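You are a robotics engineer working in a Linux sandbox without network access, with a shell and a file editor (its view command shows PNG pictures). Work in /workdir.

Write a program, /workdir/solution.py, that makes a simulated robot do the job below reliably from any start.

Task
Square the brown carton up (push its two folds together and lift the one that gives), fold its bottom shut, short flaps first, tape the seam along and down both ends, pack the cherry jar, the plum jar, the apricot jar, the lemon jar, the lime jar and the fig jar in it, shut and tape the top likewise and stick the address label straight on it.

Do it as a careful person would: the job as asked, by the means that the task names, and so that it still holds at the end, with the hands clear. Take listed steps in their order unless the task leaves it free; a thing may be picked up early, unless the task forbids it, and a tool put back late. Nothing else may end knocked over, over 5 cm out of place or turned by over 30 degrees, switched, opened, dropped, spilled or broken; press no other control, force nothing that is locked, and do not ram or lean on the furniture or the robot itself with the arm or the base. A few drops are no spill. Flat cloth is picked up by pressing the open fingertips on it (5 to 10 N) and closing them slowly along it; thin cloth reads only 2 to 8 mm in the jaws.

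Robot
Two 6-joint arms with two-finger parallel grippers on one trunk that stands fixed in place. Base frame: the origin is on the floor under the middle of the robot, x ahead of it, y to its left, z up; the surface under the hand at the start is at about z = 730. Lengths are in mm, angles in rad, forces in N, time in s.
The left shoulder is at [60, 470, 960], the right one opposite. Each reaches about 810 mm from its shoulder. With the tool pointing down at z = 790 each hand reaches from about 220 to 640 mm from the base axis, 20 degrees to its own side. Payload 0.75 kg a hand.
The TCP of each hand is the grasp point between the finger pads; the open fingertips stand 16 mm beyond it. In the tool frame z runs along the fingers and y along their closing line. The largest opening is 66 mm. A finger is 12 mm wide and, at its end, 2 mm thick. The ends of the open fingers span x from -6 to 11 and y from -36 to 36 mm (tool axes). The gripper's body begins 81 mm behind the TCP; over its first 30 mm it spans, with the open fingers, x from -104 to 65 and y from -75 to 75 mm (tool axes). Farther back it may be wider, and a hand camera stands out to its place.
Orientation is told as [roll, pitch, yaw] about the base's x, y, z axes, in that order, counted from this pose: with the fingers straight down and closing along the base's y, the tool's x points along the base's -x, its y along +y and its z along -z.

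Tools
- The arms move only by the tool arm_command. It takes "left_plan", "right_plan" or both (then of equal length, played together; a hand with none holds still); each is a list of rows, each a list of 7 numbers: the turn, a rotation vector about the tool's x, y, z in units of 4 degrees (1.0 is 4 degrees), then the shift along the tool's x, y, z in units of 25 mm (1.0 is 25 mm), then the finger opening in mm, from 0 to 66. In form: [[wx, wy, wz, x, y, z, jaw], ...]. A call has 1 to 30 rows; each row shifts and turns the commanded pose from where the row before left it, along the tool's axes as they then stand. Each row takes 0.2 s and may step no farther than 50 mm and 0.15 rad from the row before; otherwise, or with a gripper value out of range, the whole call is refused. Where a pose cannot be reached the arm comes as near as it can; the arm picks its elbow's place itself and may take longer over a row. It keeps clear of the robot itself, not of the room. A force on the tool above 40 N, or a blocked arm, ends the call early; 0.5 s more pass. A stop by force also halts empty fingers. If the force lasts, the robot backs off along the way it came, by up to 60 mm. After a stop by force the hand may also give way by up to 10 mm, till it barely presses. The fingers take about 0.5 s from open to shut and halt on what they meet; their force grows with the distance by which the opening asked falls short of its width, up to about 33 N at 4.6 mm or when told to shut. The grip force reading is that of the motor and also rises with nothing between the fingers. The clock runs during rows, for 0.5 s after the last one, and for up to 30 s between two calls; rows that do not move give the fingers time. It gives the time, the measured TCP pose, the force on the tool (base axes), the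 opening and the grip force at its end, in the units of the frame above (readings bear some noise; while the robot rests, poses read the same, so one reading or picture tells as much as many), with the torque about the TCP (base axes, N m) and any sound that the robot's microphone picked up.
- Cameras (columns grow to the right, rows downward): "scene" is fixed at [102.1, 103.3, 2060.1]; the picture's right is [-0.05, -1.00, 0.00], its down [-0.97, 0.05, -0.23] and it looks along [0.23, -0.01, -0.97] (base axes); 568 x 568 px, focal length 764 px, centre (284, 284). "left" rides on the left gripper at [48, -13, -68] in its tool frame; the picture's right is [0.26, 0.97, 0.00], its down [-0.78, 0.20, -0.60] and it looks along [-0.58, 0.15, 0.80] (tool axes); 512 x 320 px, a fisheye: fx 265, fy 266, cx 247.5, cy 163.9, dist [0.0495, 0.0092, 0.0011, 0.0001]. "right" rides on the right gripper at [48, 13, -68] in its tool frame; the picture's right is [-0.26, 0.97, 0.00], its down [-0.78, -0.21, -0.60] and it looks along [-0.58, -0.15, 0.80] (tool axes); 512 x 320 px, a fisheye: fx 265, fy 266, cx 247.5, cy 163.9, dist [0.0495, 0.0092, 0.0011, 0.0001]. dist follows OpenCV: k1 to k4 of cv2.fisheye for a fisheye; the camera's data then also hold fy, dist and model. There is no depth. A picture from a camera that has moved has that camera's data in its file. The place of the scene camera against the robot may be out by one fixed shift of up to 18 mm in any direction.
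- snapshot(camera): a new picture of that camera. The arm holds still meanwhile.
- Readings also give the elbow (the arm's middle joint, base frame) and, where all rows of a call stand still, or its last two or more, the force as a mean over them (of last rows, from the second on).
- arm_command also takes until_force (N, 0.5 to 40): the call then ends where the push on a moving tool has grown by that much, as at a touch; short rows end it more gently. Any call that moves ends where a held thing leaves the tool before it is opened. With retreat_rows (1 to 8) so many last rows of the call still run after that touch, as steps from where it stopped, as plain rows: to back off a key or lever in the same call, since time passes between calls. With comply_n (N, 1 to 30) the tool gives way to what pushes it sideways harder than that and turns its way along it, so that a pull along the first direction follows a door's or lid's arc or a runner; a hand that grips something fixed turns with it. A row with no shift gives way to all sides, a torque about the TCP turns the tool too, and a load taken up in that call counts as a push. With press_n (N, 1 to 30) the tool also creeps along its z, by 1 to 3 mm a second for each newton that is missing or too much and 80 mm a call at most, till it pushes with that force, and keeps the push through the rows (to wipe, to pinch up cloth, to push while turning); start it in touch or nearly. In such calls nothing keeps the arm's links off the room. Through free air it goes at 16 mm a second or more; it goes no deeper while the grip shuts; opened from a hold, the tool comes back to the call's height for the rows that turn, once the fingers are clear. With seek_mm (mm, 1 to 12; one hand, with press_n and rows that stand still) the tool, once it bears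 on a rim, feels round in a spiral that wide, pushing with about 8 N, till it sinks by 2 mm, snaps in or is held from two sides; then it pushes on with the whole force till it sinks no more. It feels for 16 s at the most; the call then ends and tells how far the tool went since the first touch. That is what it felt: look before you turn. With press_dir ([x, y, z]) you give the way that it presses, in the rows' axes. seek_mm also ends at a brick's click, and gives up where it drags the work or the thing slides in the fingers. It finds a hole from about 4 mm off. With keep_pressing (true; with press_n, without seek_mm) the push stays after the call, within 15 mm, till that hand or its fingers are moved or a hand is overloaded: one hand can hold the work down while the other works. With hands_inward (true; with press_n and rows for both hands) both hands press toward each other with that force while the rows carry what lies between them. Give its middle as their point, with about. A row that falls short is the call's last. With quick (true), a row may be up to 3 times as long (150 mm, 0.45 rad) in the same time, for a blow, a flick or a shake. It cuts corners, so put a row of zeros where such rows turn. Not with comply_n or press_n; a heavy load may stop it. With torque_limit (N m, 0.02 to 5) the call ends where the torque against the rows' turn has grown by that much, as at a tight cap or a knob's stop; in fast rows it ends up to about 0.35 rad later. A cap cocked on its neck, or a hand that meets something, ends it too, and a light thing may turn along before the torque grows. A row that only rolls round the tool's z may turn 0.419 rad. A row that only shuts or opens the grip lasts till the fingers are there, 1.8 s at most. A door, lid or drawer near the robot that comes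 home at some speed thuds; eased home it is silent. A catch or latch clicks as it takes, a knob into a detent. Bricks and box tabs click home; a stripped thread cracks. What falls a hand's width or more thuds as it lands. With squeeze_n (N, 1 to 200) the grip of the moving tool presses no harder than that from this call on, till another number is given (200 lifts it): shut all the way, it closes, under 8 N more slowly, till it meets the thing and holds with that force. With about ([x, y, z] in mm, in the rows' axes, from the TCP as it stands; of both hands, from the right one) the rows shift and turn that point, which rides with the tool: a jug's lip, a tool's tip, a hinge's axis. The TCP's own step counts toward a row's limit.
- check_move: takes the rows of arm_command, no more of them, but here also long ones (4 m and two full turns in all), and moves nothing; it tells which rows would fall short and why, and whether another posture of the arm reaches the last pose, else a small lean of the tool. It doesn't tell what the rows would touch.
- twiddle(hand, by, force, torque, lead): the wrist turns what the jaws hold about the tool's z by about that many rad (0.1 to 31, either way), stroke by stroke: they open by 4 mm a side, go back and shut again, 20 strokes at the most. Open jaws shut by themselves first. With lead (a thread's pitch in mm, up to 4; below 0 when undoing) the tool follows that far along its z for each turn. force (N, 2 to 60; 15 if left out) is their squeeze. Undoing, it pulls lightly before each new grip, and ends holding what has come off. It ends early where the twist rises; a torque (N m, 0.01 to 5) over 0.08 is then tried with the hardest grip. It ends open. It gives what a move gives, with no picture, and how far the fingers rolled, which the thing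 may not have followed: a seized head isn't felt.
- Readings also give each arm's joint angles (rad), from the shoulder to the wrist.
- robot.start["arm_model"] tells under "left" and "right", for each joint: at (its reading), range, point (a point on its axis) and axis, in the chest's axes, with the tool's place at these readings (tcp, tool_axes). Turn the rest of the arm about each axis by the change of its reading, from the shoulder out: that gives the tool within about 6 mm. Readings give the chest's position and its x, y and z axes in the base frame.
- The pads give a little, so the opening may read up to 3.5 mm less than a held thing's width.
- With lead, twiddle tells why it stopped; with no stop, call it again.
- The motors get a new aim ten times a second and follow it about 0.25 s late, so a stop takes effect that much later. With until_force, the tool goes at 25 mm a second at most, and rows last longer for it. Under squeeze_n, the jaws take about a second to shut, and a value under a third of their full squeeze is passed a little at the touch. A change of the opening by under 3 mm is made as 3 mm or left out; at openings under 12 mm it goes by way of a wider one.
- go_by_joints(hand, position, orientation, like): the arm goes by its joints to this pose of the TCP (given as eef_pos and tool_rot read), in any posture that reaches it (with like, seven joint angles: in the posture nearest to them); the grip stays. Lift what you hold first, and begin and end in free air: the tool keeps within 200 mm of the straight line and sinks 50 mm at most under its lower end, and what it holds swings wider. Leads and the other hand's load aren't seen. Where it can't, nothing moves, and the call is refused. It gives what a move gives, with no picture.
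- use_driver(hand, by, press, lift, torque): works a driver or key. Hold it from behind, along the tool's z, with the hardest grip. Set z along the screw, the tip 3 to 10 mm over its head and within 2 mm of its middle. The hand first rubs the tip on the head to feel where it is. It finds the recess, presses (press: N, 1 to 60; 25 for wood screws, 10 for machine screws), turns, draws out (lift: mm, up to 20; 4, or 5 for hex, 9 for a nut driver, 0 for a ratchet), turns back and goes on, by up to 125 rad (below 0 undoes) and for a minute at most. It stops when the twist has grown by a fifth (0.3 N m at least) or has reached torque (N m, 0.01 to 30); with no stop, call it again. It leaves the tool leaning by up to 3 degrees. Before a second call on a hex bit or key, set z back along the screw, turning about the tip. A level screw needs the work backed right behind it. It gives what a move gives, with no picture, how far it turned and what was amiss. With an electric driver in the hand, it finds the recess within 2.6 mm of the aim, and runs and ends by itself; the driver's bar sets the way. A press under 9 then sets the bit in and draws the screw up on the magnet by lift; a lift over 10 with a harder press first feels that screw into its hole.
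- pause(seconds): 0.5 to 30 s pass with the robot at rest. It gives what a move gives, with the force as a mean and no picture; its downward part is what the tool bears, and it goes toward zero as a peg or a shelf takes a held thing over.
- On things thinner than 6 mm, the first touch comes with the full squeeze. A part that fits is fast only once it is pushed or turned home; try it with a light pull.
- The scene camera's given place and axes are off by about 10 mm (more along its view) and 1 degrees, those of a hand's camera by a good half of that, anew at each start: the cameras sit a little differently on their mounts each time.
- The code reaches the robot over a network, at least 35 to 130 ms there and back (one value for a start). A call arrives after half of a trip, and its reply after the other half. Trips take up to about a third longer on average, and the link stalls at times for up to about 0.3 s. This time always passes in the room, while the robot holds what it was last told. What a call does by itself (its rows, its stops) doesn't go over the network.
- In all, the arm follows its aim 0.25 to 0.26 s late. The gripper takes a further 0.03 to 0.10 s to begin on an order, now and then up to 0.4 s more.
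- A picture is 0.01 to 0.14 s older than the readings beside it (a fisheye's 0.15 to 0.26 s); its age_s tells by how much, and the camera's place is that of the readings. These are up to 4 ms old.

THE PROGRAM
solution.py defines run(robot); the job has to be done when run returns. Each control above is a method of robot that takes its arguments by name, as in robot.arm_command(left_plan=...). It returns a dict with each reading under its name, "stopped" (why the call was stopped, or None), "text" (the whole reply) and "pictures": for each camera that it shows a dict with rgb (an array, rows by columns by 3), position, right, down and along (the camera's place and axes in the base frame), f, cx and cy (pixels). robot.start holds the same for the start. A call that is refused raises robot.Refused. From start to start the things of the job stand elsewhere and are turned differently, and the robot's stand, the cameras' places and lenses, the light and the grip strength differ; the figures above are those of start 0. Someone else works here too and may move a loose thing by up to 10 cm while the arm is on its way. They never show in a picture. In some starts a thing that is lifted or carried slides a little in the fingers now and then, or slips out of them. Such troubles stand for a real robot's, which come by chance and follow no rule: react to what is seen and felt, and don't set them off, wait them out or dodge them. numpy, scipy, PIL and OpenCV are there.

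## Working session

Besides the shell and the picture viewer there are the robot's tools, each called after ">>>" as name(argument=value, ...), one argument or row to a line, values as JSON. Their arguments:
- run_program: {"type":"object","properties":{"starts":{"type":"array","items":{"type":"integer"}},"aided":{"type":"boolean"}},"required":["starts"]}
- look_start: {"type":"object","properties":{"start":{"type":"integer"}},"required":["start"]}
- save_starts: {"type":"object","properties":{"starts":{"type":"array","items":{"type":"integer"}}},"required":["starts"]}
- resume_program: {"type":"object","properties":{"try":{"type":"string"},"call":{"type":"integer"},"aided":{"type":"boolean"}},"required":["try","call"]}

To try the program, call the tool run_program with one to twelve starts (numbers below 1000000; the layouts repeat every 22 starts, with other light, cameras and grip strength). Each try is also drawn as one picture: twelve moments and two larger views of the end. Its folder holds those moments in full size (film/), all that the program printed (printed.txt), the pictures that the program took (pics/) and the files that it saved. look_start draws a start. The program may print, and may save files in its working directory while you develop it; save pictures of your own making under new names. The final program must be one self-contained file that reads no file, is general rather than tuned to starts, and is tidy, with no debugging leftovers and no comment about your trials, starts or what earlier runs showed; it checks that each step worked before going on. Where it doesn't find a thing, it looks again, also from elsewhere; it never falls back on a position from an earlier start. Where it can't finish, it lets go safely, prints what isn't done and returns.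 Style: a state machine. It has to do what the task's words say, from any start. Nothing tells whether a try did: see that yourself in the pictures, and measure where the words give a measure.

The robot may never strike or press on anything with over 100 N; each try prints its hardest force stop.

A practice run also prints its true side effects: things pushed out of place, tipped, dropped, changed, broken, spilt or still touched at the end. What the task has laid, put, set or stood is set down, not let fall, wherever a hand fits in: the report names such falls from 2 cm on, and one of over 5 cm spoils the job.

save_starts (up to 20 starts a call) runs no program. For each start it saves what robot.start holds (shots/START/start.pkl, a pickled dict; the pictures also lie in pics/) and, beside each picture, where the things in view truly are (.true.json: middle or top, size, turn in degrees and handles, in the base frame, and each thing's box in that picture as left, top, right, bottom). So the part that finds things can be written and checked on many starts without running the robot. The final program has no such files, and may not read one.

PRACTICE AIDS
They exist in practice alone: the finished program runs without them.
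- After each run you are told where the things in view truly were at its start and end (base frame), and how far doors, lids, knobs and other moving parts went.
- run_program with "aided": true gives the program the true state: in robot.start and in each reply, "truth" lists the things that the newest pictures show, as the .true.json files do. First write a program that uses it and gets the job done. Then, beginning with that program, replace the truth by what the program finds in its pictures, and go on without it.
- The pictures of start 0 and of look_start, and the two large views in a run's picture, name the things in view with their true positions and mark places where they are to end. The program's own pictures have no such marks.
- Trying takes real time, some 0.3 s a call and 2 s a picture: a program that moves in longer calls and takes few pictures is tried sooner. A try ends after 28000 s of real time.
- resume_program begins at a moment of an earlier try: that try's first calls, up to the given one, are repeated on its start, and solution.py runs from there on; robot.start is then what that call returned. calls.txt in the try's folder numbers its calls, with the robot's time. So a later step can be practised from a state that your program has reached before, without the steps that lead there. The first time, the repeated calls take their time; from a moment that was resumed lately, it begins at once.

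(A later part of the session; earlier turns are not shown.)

View /workdir/v/a.png

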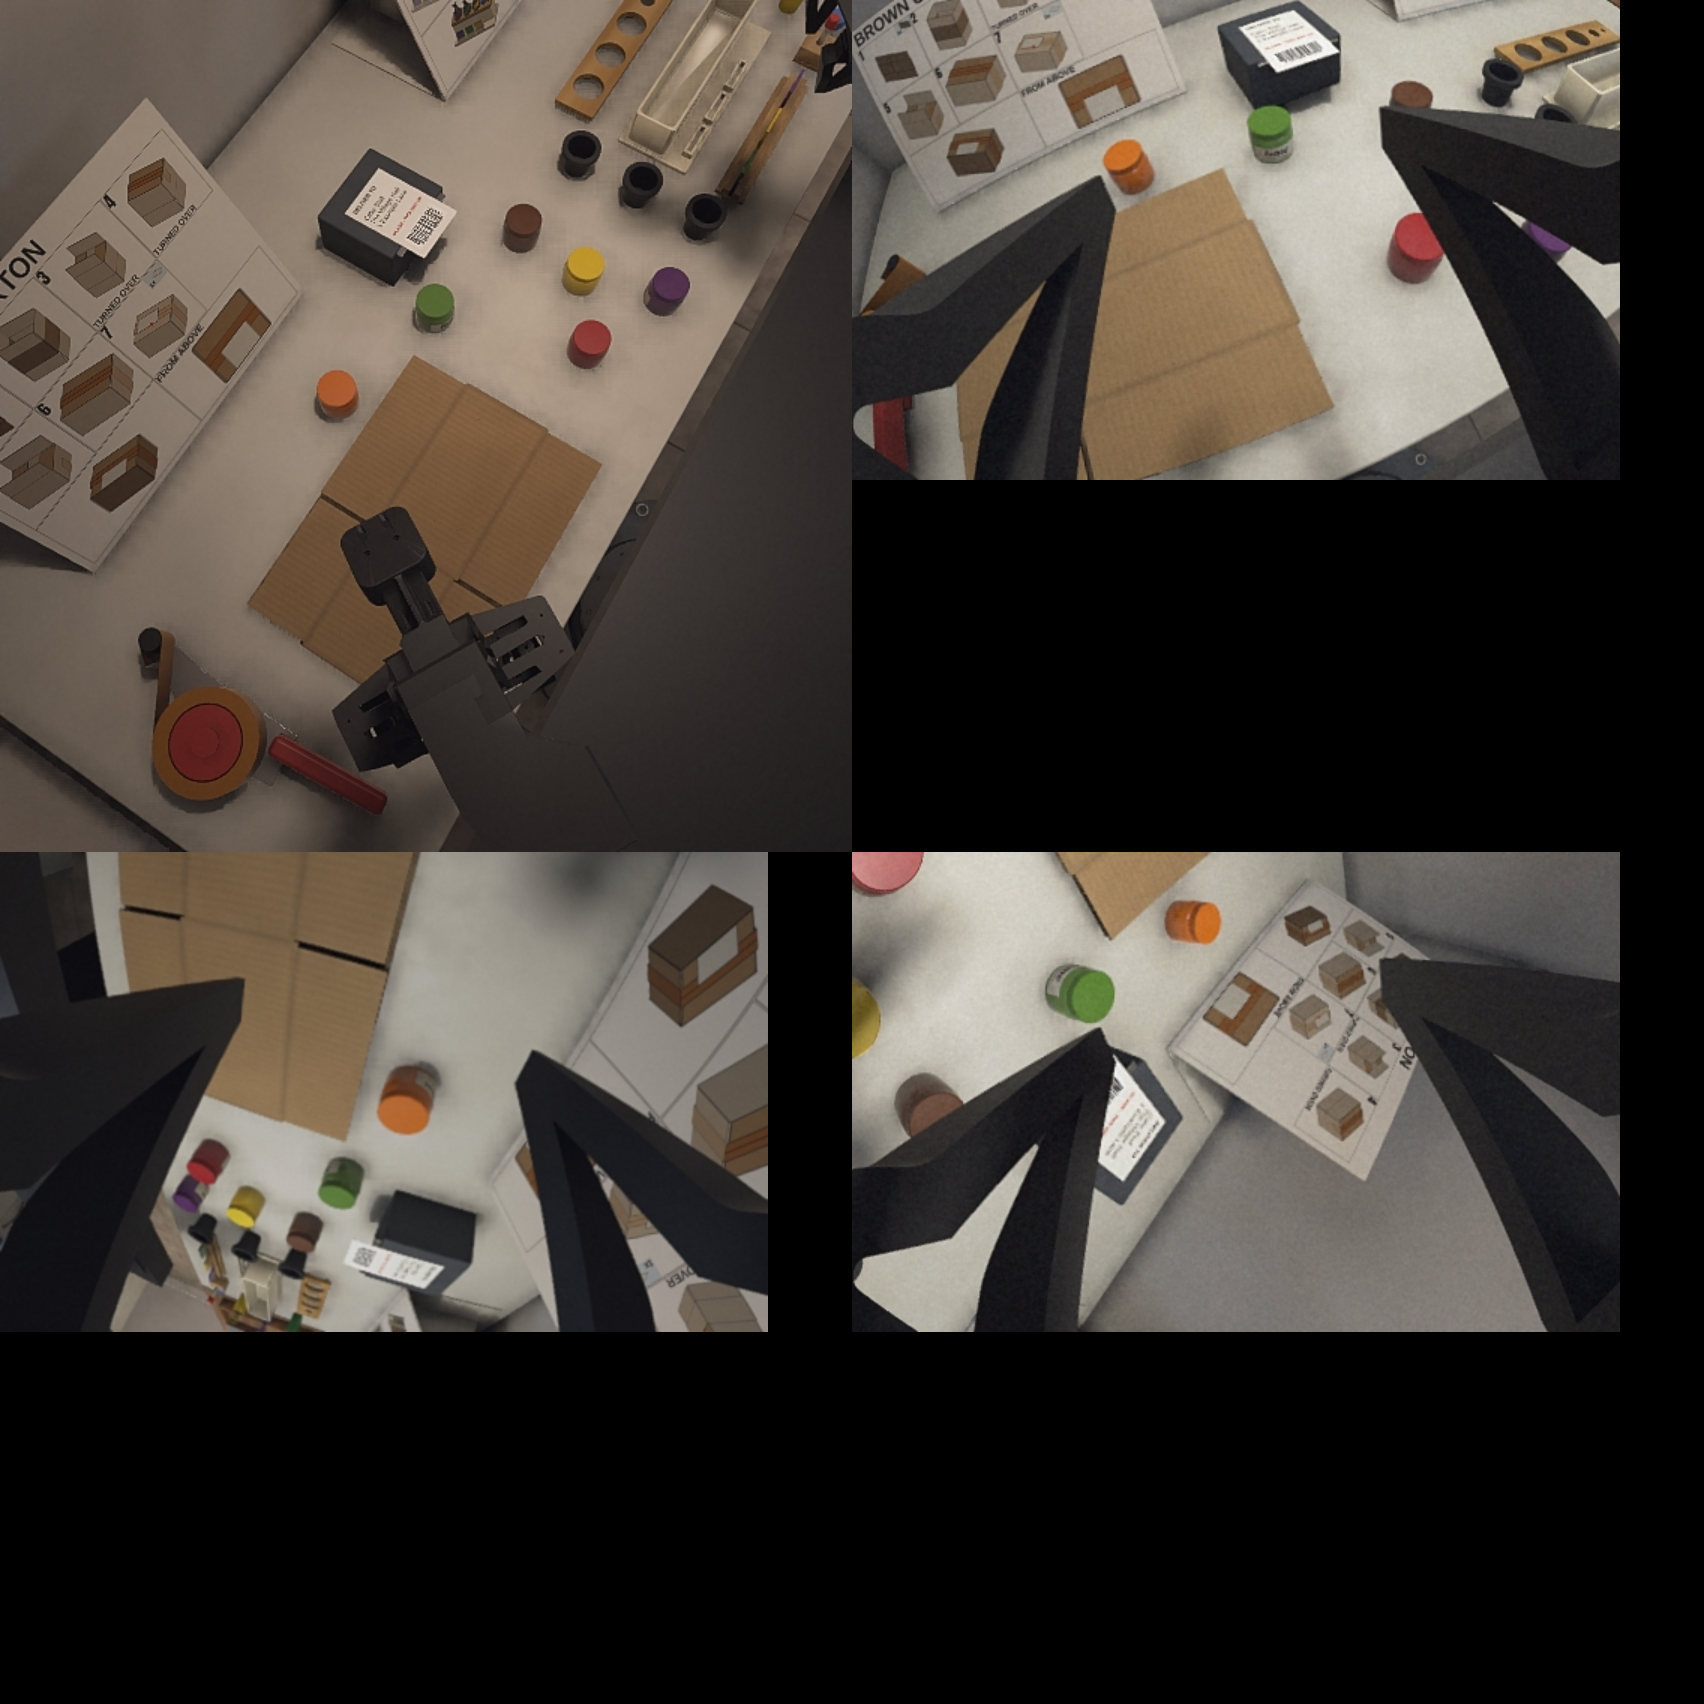

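```bash
cd /workdir; ls; ls src dev; wc -l src/*; cat src/a_core.py
```

```text
__pycache__
dev
pics
runs
shots
solution.py
src
start0
v
dev:
box.py
calfit.py
crop.py
dbg.py
design.py
e1.py
e10.py
e11.py
e12.py
e13.py
e14.py
e15.py
e16.py
e17.py
e18.py
e19.py
e2.py
e20.py
e21.py
e22.py
e23.py
e24.py
e25.py
e26.py
e3.py
e4.py
e5.py
e6.py
e7.py
e8.py
e9.py
f1.py
f2.py
fric.py
gun.py
lib.py
mk.sh
sheet.py
stiff.py
t_cal.py
t_cal2.py
t_fing.py
t_lids.py
t_mod.py
tools.py

src:
a_core.py
b_jars.py
c_travel.py
  448 src/a_core.py
  175 src/b_jars.py
  133 src/c_travel.py
  756 total
"""Set up a flat carton, tape its bottom, pack six jars, tape its top and label it.

Lengths are in mm and in the base frame; poses are 4 x 4 matrices.
"""
import math

import cv2
import numpy as np
from scipy.optimize import least_squares

# ---------------------------------------------------------------- geometry

TABLE = 730.0
X, Y, Z = np.eye(3)
DOWN = np.diag([-1.0, 1.0, -1.0])
SIDE = {'left': 1.0, 'right': -1.0}


def vec(*values):
    return np.array(values, float)


def unit(v):
    return np.asarray(v, float) / np.linalg.norm(v)


def cross(a, b):
    return vec(a[1] * b[2] - a[2] * b[1], a[2] * b[0] - a[0] * b[2], a[0] * b[1] - a[1] * b[0])


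def sin(deg):
    return math.sin(math.radians(deg))


def cos(deg):
    return math.cos(math.radians(deg))


def wrap(deg, period=360.0):
    return (deg + period / 2) % period - period / 2


def heading(v):
    return math.degrees(math.atan2(v[1], v[0]))


def level(deg):
    return vec(cos(deg), sin(deg), 0)


def spin(w):
    """The rotation matrix of a rotation vector."""
    return cv2.Rodrigues(np.array(w, float))[0]


def turn(axis, deg):
    return spin(unit(axis) * math.radians(deg))


def rotvec(R):
    w = vec(R[2, 1] - R[1, 2], R[0, 2] - R[2, 0], R[1, 0] - R[0, 1]) / 2
    s, c = np.linalg.norm(w), (np.trace(R) - 1) / 2
    if s < 1e-6:
        return w if c > 0 else cv2.Rodrigues(np.array(R))[0].ravel()
    return w * math.atan2(s, c) / s


def pose(p, R=np.eye(3)):
    T = np.eye(4)
    T[:3, :3], T[:3, 3] = R, p
    return T


def inv(T):
    return pose(-T[:3, :3].T @ T[:3, 3], T[:3, :3].T)


def apply(T, p):
    return np.asarray(p, float) @ T[:3, :3].T + T[:3, 3]


def shifted(T, d):
    return pose(T[:3, 3] + d, T[:3, :3])


def backed(T, mm):
    """The tool pose drawn back along its fingers."""
    return shifted(T, -mm * T[:3, 2])


def about(p, axis, deg):
    R = turn(axis, deg)
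    return pose(np.asarray(p) - R @ p, R)


def aim(z, y):
    """Tool axes with the fingers along z, closing as nearly as may be along y."""
    z = unit(z)
    y = unit(np.asarray(y, float) - z * np.dot(y, z))
    return np.column_stack([cross(y, z), y, z])


def leaning(d, deg):
    """The direction that leans from straight down toward the level direction d."""
    return unit(d) * sin(deg) - Z * cos(deg)


def tip(p, R):
    """The tool pose that has its fingertips at p."""
    return pose(np.asarray(p, float) - 16 * R[:, 2], R)


def blend(A, B, t):
    return pose(A[:3, 3] + t * (B[:3, 3] - A[:3, 3]), A[:3, :3] @ spin(t * rotvec(A[:3, :3].T @ B[:3, :3])))


def apart(A, B):
    """Distance and angle (degrees) between two poses."""
    return np.linalg.norm(A[:3, 3] - B[:3, 3]), math.degrees(np.linalg.norm(rotvec(A[:3, :3].T @ B[:3, :3])))


def steps(A, B, mm, deg):
    distance, angle = apart(A, B)
    return max(1, math.ceil(max(distance / mm, angle / deg) - 1e-6))


def between(A, B, n):
    return [blend(A, B, (i + 1) / n) for i in range(n)]


class Trouble(Exception):
    """A step did not work out."""


# ---------------------------------------------------------------- kinematics

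RANGE = np.array([[-3.054, 3.054], [-1.815, 1.221], [0.035, 3.106], [-3.054, 3.054], [-1.832, 2.199], [-3.054, 3.054]])
UPPER_ARM, FOREARM, HAND, ELBOW_BEND = 305.94, 300.0, 200.0, 0.1974
PLAY = np.radians([0.22, 1.05, 0.52, 0.17, 0.26, 0.24])  # friction lets a joint trail its aim by this much
SAG = np.radians([0, 0.3, 0.1, 0, 0, 0])
STIFFNESS = vec(200, 185, 400, 65, 250, 30)  # N m / rad


def shoulder(side):
    return vec(60, 470 * SIDE[side], 960)


def roll_z(a):
    c, s = math.cos(a), math.sin(a)
    return np.array([[c, -s, 0], [s, c, 0], [0, 0, 1]])


def pitch_y(a):
    c, s = math.cos(a), math.sin(a)
    return np.array([[c, 0, s], [0, 1, 0], [-s, 0, c]])


def chain(side, q):
    """The tool pose, and a point and the direction of each joint's axis."""
    s, base = -SIDE[side], shoulder(side)
    waist = roll_z(s * q[0])
    elbow = base + waist @ pitch_y(q[1] + ELBOW_BEND)[:, 2] * UPPER_ARM
    fore = waist @ pitch_y(q[1] + q[2]) @ roll_z(s * q[3])
    wrist = elbow + fore[:, 2] * FOREARM
    R = fore @ pitch_y(q[4]) @ roll_z(s * q[5])
    axes = [s * Z, waist[:, 1], waist[:, 1], s * fore[:, 2], fore[:, 1], s * R[:, 2]]
    return pose(wrist + R[:, 2] * HAND, R), np.array([base, base, elbow, wrist, wrist, wrist]), np.array(axes)


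def forward(side, q):
    return chain(side, q)[0]


def jacobian(side, q):
    """How the TCP shifts (m) and turns with each joint."""
    T, points, axes = chain(side, q)
    return np.vstack([np.cross(axes, T[:3, 3] - points).T / 1000, axes.T])


def postures(side, T):
    """The two sets of joint angles that give the pose; none if it is too far."""
    s = -SIDE[side]
    w = T[:3, 3] - HAND * T[:3, 2] - shoulder(side)
    d = np.linalg.norm(w)
    if not 20 < d < UPPER_ARM + FOREARM - 0.01:
        return []
    waist = math.atan2(w[1], w[0])
    lift = math.atan2(math.hypot(w[0], w[1]), w[2]) - math.acos((UPPER_ARM ** 2 + d ** 2 - FOREARM ** 2) / (2 * UPPER_ARM * d))
    bend = math.pi - math.acos((UPPER_ARM ** 2 + FOREARM ** 2 - d ** 2) / (2 * UPPER_ARM * FOREARM))
    M = (roll_z(waist) @ pitch_y(lift + bend)).T @ T[:3, :3]
    return [vec(s * waist, lift - ELBOW_BEND, bend + ELBOW_BEND, s * math.atan2(k * M[1, 2], k * M[0, 2]),
                k * math.acos(min(1, max(-1, M[2, 2]))), s * math.atan2(k * M[2, 1], -k * M[2, 0])) for k in (1, -1)]


def nearest_posture(side, T, q):
    options = postures(side, T)
    for option in options:
        option[[3, 5]] += 2 * math.pi * np.round((q - option)[[3, 5]] / (2 * math.pi))
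    return min(options, key=lambda option: np.abs(option - q).sum(), default=None)


def margin(side, q):
    """Room (rad) to the joints' ends and, in like measure, from the elbow to the room's wall."""
    if q is None:
        return -1.0
    elbow_y = 470 * SIDE[side] - SIDE[side] * math.sin(q[0]) * math.sin(q[1] + ELBOW_BEND) * UPPER_ARM
    return min(np.min(q - RANGE[:, 0]), np.min(RANGE[:, 1] - q), (530 - elbow_y) / 100)


def path_margin(side, q, path):
    """The least margin on the straight way from posture q through the poses."""
    worst, A = margin(side, q), forward(side, q)
    for B in path:
        for T in between(A, B, steps(A, B, 40, 8)):
            last, q = q, nearest_posture(side, T, q)
            if q is None:
                return -1.0
            worst = min(worst, margin(side, q), 0.9 - np.abs(q - last).max())
        A = B
    return worst


# ---------------------------------------------------------------- pictures

def _mount(position, right, down):
    z = unit(cross(right, down))
    return pose(position, aim(z, down))


MOUNT = {'left': _mount([47.6, -12.6, -67.3], [0.26, 0.97, 0], [-0.78, 0.2, -0.6]),
         'right': _mount([47.6, 12.6, -68.9], [-0.26, 0.97, 0], [-0.78, -0.21, -0.6])}


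def viewpoint(side, target, direction, distance, right):
    """The tool pose from which the hand's camera looks at the target."""
    z = unit(direction)
    return pose(np.asarray(target) - distance * z, aim(z, cross(z, right))) @ inv(MOUNT[side])


class Picture:
    def __init__(self, camera, data):
        self.camera, self.rgb = camera, np.ascontiguousarray(data['rgb'], np.uint8)
        self.fisheye = data.get('model') == 'fisheye'
        self.T = self.told = pose(data['position'], aim(data['along'], data['down']))
        self.focal, self.centre = vec(data['f'], data.get('fy', data['f'])), vec(data['cx'], data['cy'])
        self.dist = np.asarray(data.get('dist', [0] * 4), float)

    def bend(self, angle):
        k, a2 = self.dist, angle * angle
        return angle * (1 + a2 * (k[0] + a2 * (k[1] + a2 * (k[2] + a2 * k[3]))))

    def project(self, points, T=None):
        T = self.T if T is None else T
        p = (np.asarray(points, float) - T[:3, 3]) @ T[:3, :3]
        if not self.fisheye:
            return self.centre + self.focal * p[..., :2] / np.maximum(p[..., 2:], 1.0)
        r = np.maximum(np.hypot(p[..., 0], p[..., 1]), 1e-9)
        return self.centre + self.focal * p[..., :2] * (self.bend(np.arctan2(r, p[..., 2])) / r)[..., None]

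    def ray(self, pixels):
        m = (np.asarray(pixels, float) - self.centre) / self.focal
        depth = np.ones(m.shape[:-1])
        if self.fisheye:
            r = np.maximum(np.hypot(m[..., 0], m[..., 1]), 1e-9)
            angle = r
            for _ in range(8):
                angle = angle * r / self.bend(angle)
            m, depth = m * (np.sin(angle) / r)[..., None], np.cos(angle)
        d = np.concatenate([m, depth[..., None]], -1)
        return d / np.linalg.norm(d, axis=-1, keepdims=True) @ self.T[:3, :3].T

    def on_level(self, pixels, z):
        d, origin = self.ray(pixels), self.T[:3, 3]
        return origin + d * ((z - origin[2]) / d[..., 2])[..., None]

    def shows(self, pixels, border=2):
        return np.all((pixels >= border) & (pixels <= np.array(self.rgb.shape[1::-1]) - 1 - border), axis=-1)

    def sample(self, pixels, image=None):
        """The picture's values at a two-dimensional array of pixel places."""
        pixels = pixels.astype(np.float32)
        return cv2.remap(self.rgb if image is None else image, pixels[..., 0], pixels[..., 1], cv2.INTER_LINEAR,
                         borderMode=cv2.BORDER_REPLICATE)


# ---------------------------------------------------------------- the arms

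class Arm:
    """What is known of one arm. Its angles are the true ones: the readings plus an offset."""

    def __init__(self, side, reading):
        self.side, self.offset, self.mount = side, np.zeros(6), np.eye(4)
        self.jaw, self.push = reading[side + '_finger_gap'], np.zeros(3)
        self.read(reading)
        self.restart()

    def read(self, reading):
        roll, pitch, yaw = reading[self.side + '_tool_rot']
        self.told = pose(reading[self.side + '_eef_pos'], roll_z(yaw) @ pitch_y(pitch) @ spin(X * roll) @ DOWN)
        self.angles = np.delete(reading[self.side + '_joint angles'], 2)
        self.gap = reading[self.side + '_finger_gap']

    def restart(self):
        """Take the present pose as the commanded one."""
        self.sent, self.goal = self.told, self.q
        self.way, self.trim, self.push = np.zeros(6), np.zeros(6), np.zeros(3)

    @property
    def q(self):
        return self.angles + self.offset

    @property
    def at(self):
        return self.corrected(self.told, self.angles)

    @property
    def aimed(self):
        return forward(self.side, self.goal)

    def corrected(self, told, angles):
        return told @ inv(forward(self.side, angles)) @ forward(self.side, angles + self.offset)

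    def note_way(self, change):
        self.way = np.clip(self.way + change / np.maximum(0.004, PLAY / 4), -1, 1)

    def command_for(self, q, push):
        """The pose to send so that the joints come to q and the TCP bears on something with the force push."""
        self.note_way(q - self.goal)
        self.goal = q
        strain = jacobian(self.side, q)[:3].T @ push / STIFFNESS
        return forward(self.side, q - self.offset + self.trim + PLAY * self.way - SAG + strain)


class Rig:
    """Moves the two arms to true poses, and takes pictures with true camera places."""

    def __init__(self, robot):
        self.robot, self.reading = robot, robot.start
        self.arms = {side: Arm(side, robot.start) for side in SIDE}
        self.scene_shift = np.eye(4)
        self.heard, self.still = set(), True

    def __getitem__(self, side):
        return self.arms[side]

    def call(self, name, **arguments):
        try:
            self.reading = getattr(self.robot, name)(**arguments)
        except self.robot.Refused as refusal:
            raise Trouble(f'{name} was refused: {refusal}') from refusal
        self.still = name == 'pause' or self.still and name == 'snapshot'
        if 'left_eef_pos' in self.reading:
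            for arm in self.arms.values():
                arm.read(self.reading)
        self.heard |= {sound for sound in ('rip', 'snap', 'thud') for line in self.reading['text'].split('\n')
                       if line.startswith('heard') and sound in line}
        return self.reading

    def picture(self, camera):
        if not self.still and camera != 'scene':
            self.call('pause', seconds=0.5)
        picture = Picture(camera, self.call('snapshot', camera=camera)['pictures'][camera])
        picture.angles = None if camera == 'scene' else self[camera].angles
        picture.hand = None if camera == 'scene' else self[camera].told
        self.place(picture)
        return picture

    def place(self, picture):
        if picture.camera == 'scene':
            picture.T = picture.told @ self.scene_shift
        else:
            arm = self[picture.camera]
            picture.T = forward(arm.side, picture.angles + arm.offset) @ MOUNT[arm.side] @ arm.mount

    def move(self, mm=40.0, deg=7.0, jaw=None, push=None, hold=0, **paths):
        """Take one hand or both in straight lines through poses, at mm and deg a row at the most."""
        paths = {side: [path] if isinstance(path, np.ndarray) else list(path) for side, path in paths.items()}
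        legs = max(map(len, paths.values()))
        poses = {side: [self[side].aimed] for side in paths}
        for leg in range(legs):
            ends = {side: path[min(leg, len(path) - 1)] for side, path in paths.items()}
            n = max(steps(poses[side][-1], ends[side], mm, deg) for side in paths)
            for side in paths:
                poses[side] += between(poses[side][-1], ends[side], n)
        tracks = {}
        for side in paths:
            tracks[side] = [self[side].goal]
            for T in poses[side][1:]:
                q = nearest_posture(side, T, tracks[side][-1])
                if q is None or margin(side, q - self[side].offset) < 0.02:
                    raise Trouble(f'the {side} hand cannot reach {np.round(T[:3, 3])}')
                tracks[side].append(q)
        self.play({side: track[1:] for side, track in tracks.items()}, jaw, push, hold)

    def play(self, tracks, jaw=None, push=None, hold=0):
        """Send equally long lists of postures; the push changes evenly on the way."""
        poses = {side: [self[side].sent] for side in tracks}
        pushes = {side: (self[side].push, self.pick(push, side, self[side].push)) for side in tracks}
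        count = len(next(iter(tracks.values())))
        for i in range(count):
            ends = {side: self[side].command_for(tracks[side][i], old + (new - old) * (i + 1) / count)
                    for side, (old, new) in pushes.items()}
            n = max(steps(poses[side][-1], ends[side], 49, 8.5) for side in tracks)
            for side in tracks:
                poses[side] += between(poses[side][-1], ends[side], n)
        rows = {}
        for side, P in poses.items():
            arm = self[side]
            arm.sent, arm.push, arm.jaw = P[-1], pushes[side][1], self.pick(jaw, side, arm.jaw)
            shifts = [inv(A) @ B for A, B in zip(P, P[1:])] + [np.eye(4)] * hold
            rows[side] = [[*(np.degrees(rotvec(D[:3, :3])) / 4).tolist(), *(D[:3, 3] / 25).tolist(), float(arm.jaw)] for D in shifts]
        for first in range(0, len(next(iter(rows.values()))), 30):
            reply = self.call('arm_command', **{side + '_plan': plan[first:first + 30] for side, plan in rows.items()})
            if reply['stopped'] or 'short by' in reply['text']:
                for side in tracks:
                    self[side].restart()
                raise Trouble(f"a move was cut short: {reply['stopped'] or 'out of reach'}")

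    @staticmethod
    def pick(value, side, default):
        value = value.get(side) if isinstance(value, dict) else value
        return default if value is None else value

    def grip(self, side, jaw, hold=0):
        self.play({side: [self[side].goal]}, jaw, None, hold)

    def settle(self, *sides, within=1.5):
        """In free air, trim the commands till the hands are where they are meant to be."""
        for _ in range(3):
            off = [side for side in sides if apart(self[side].at, self[side].aimed)[0] > within]
            if not off:
                return
            for side in off:
                arm = self[side]
                error = arm.goal - arm.q
                error = np.linalg.lstsq(jacobian(side, arm.q), jacobian(side, arm.q) @ error, rcond=0.01)[0]
                error[np.abs(error) < 0.0015] = 0
                arm.trim = arm.trim + error
                arm.way = np.where(error == 0, arm.way, np.sign(error))
            self.play({side: [self[side].goal] for side in off})

    def go_by_joints(self, side, q):
        arm = self[side]
        T = forward(side, q - arm.offset)
        R = T[:3, :3] @ DOWN
        self.call('go_by_joints', hand=side, position=T[:3, 3].tolist(), like=np.insert(q - arm.offset, 2, 0).tolist(),
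                  orientation=[math.atan2(R[2, 1], R[2, 2]), -math.asin(np.clip(R[2, 0], -1, 1)), math.atan2(R[1, 0], R[0, 0])])
        arm.restart()
```

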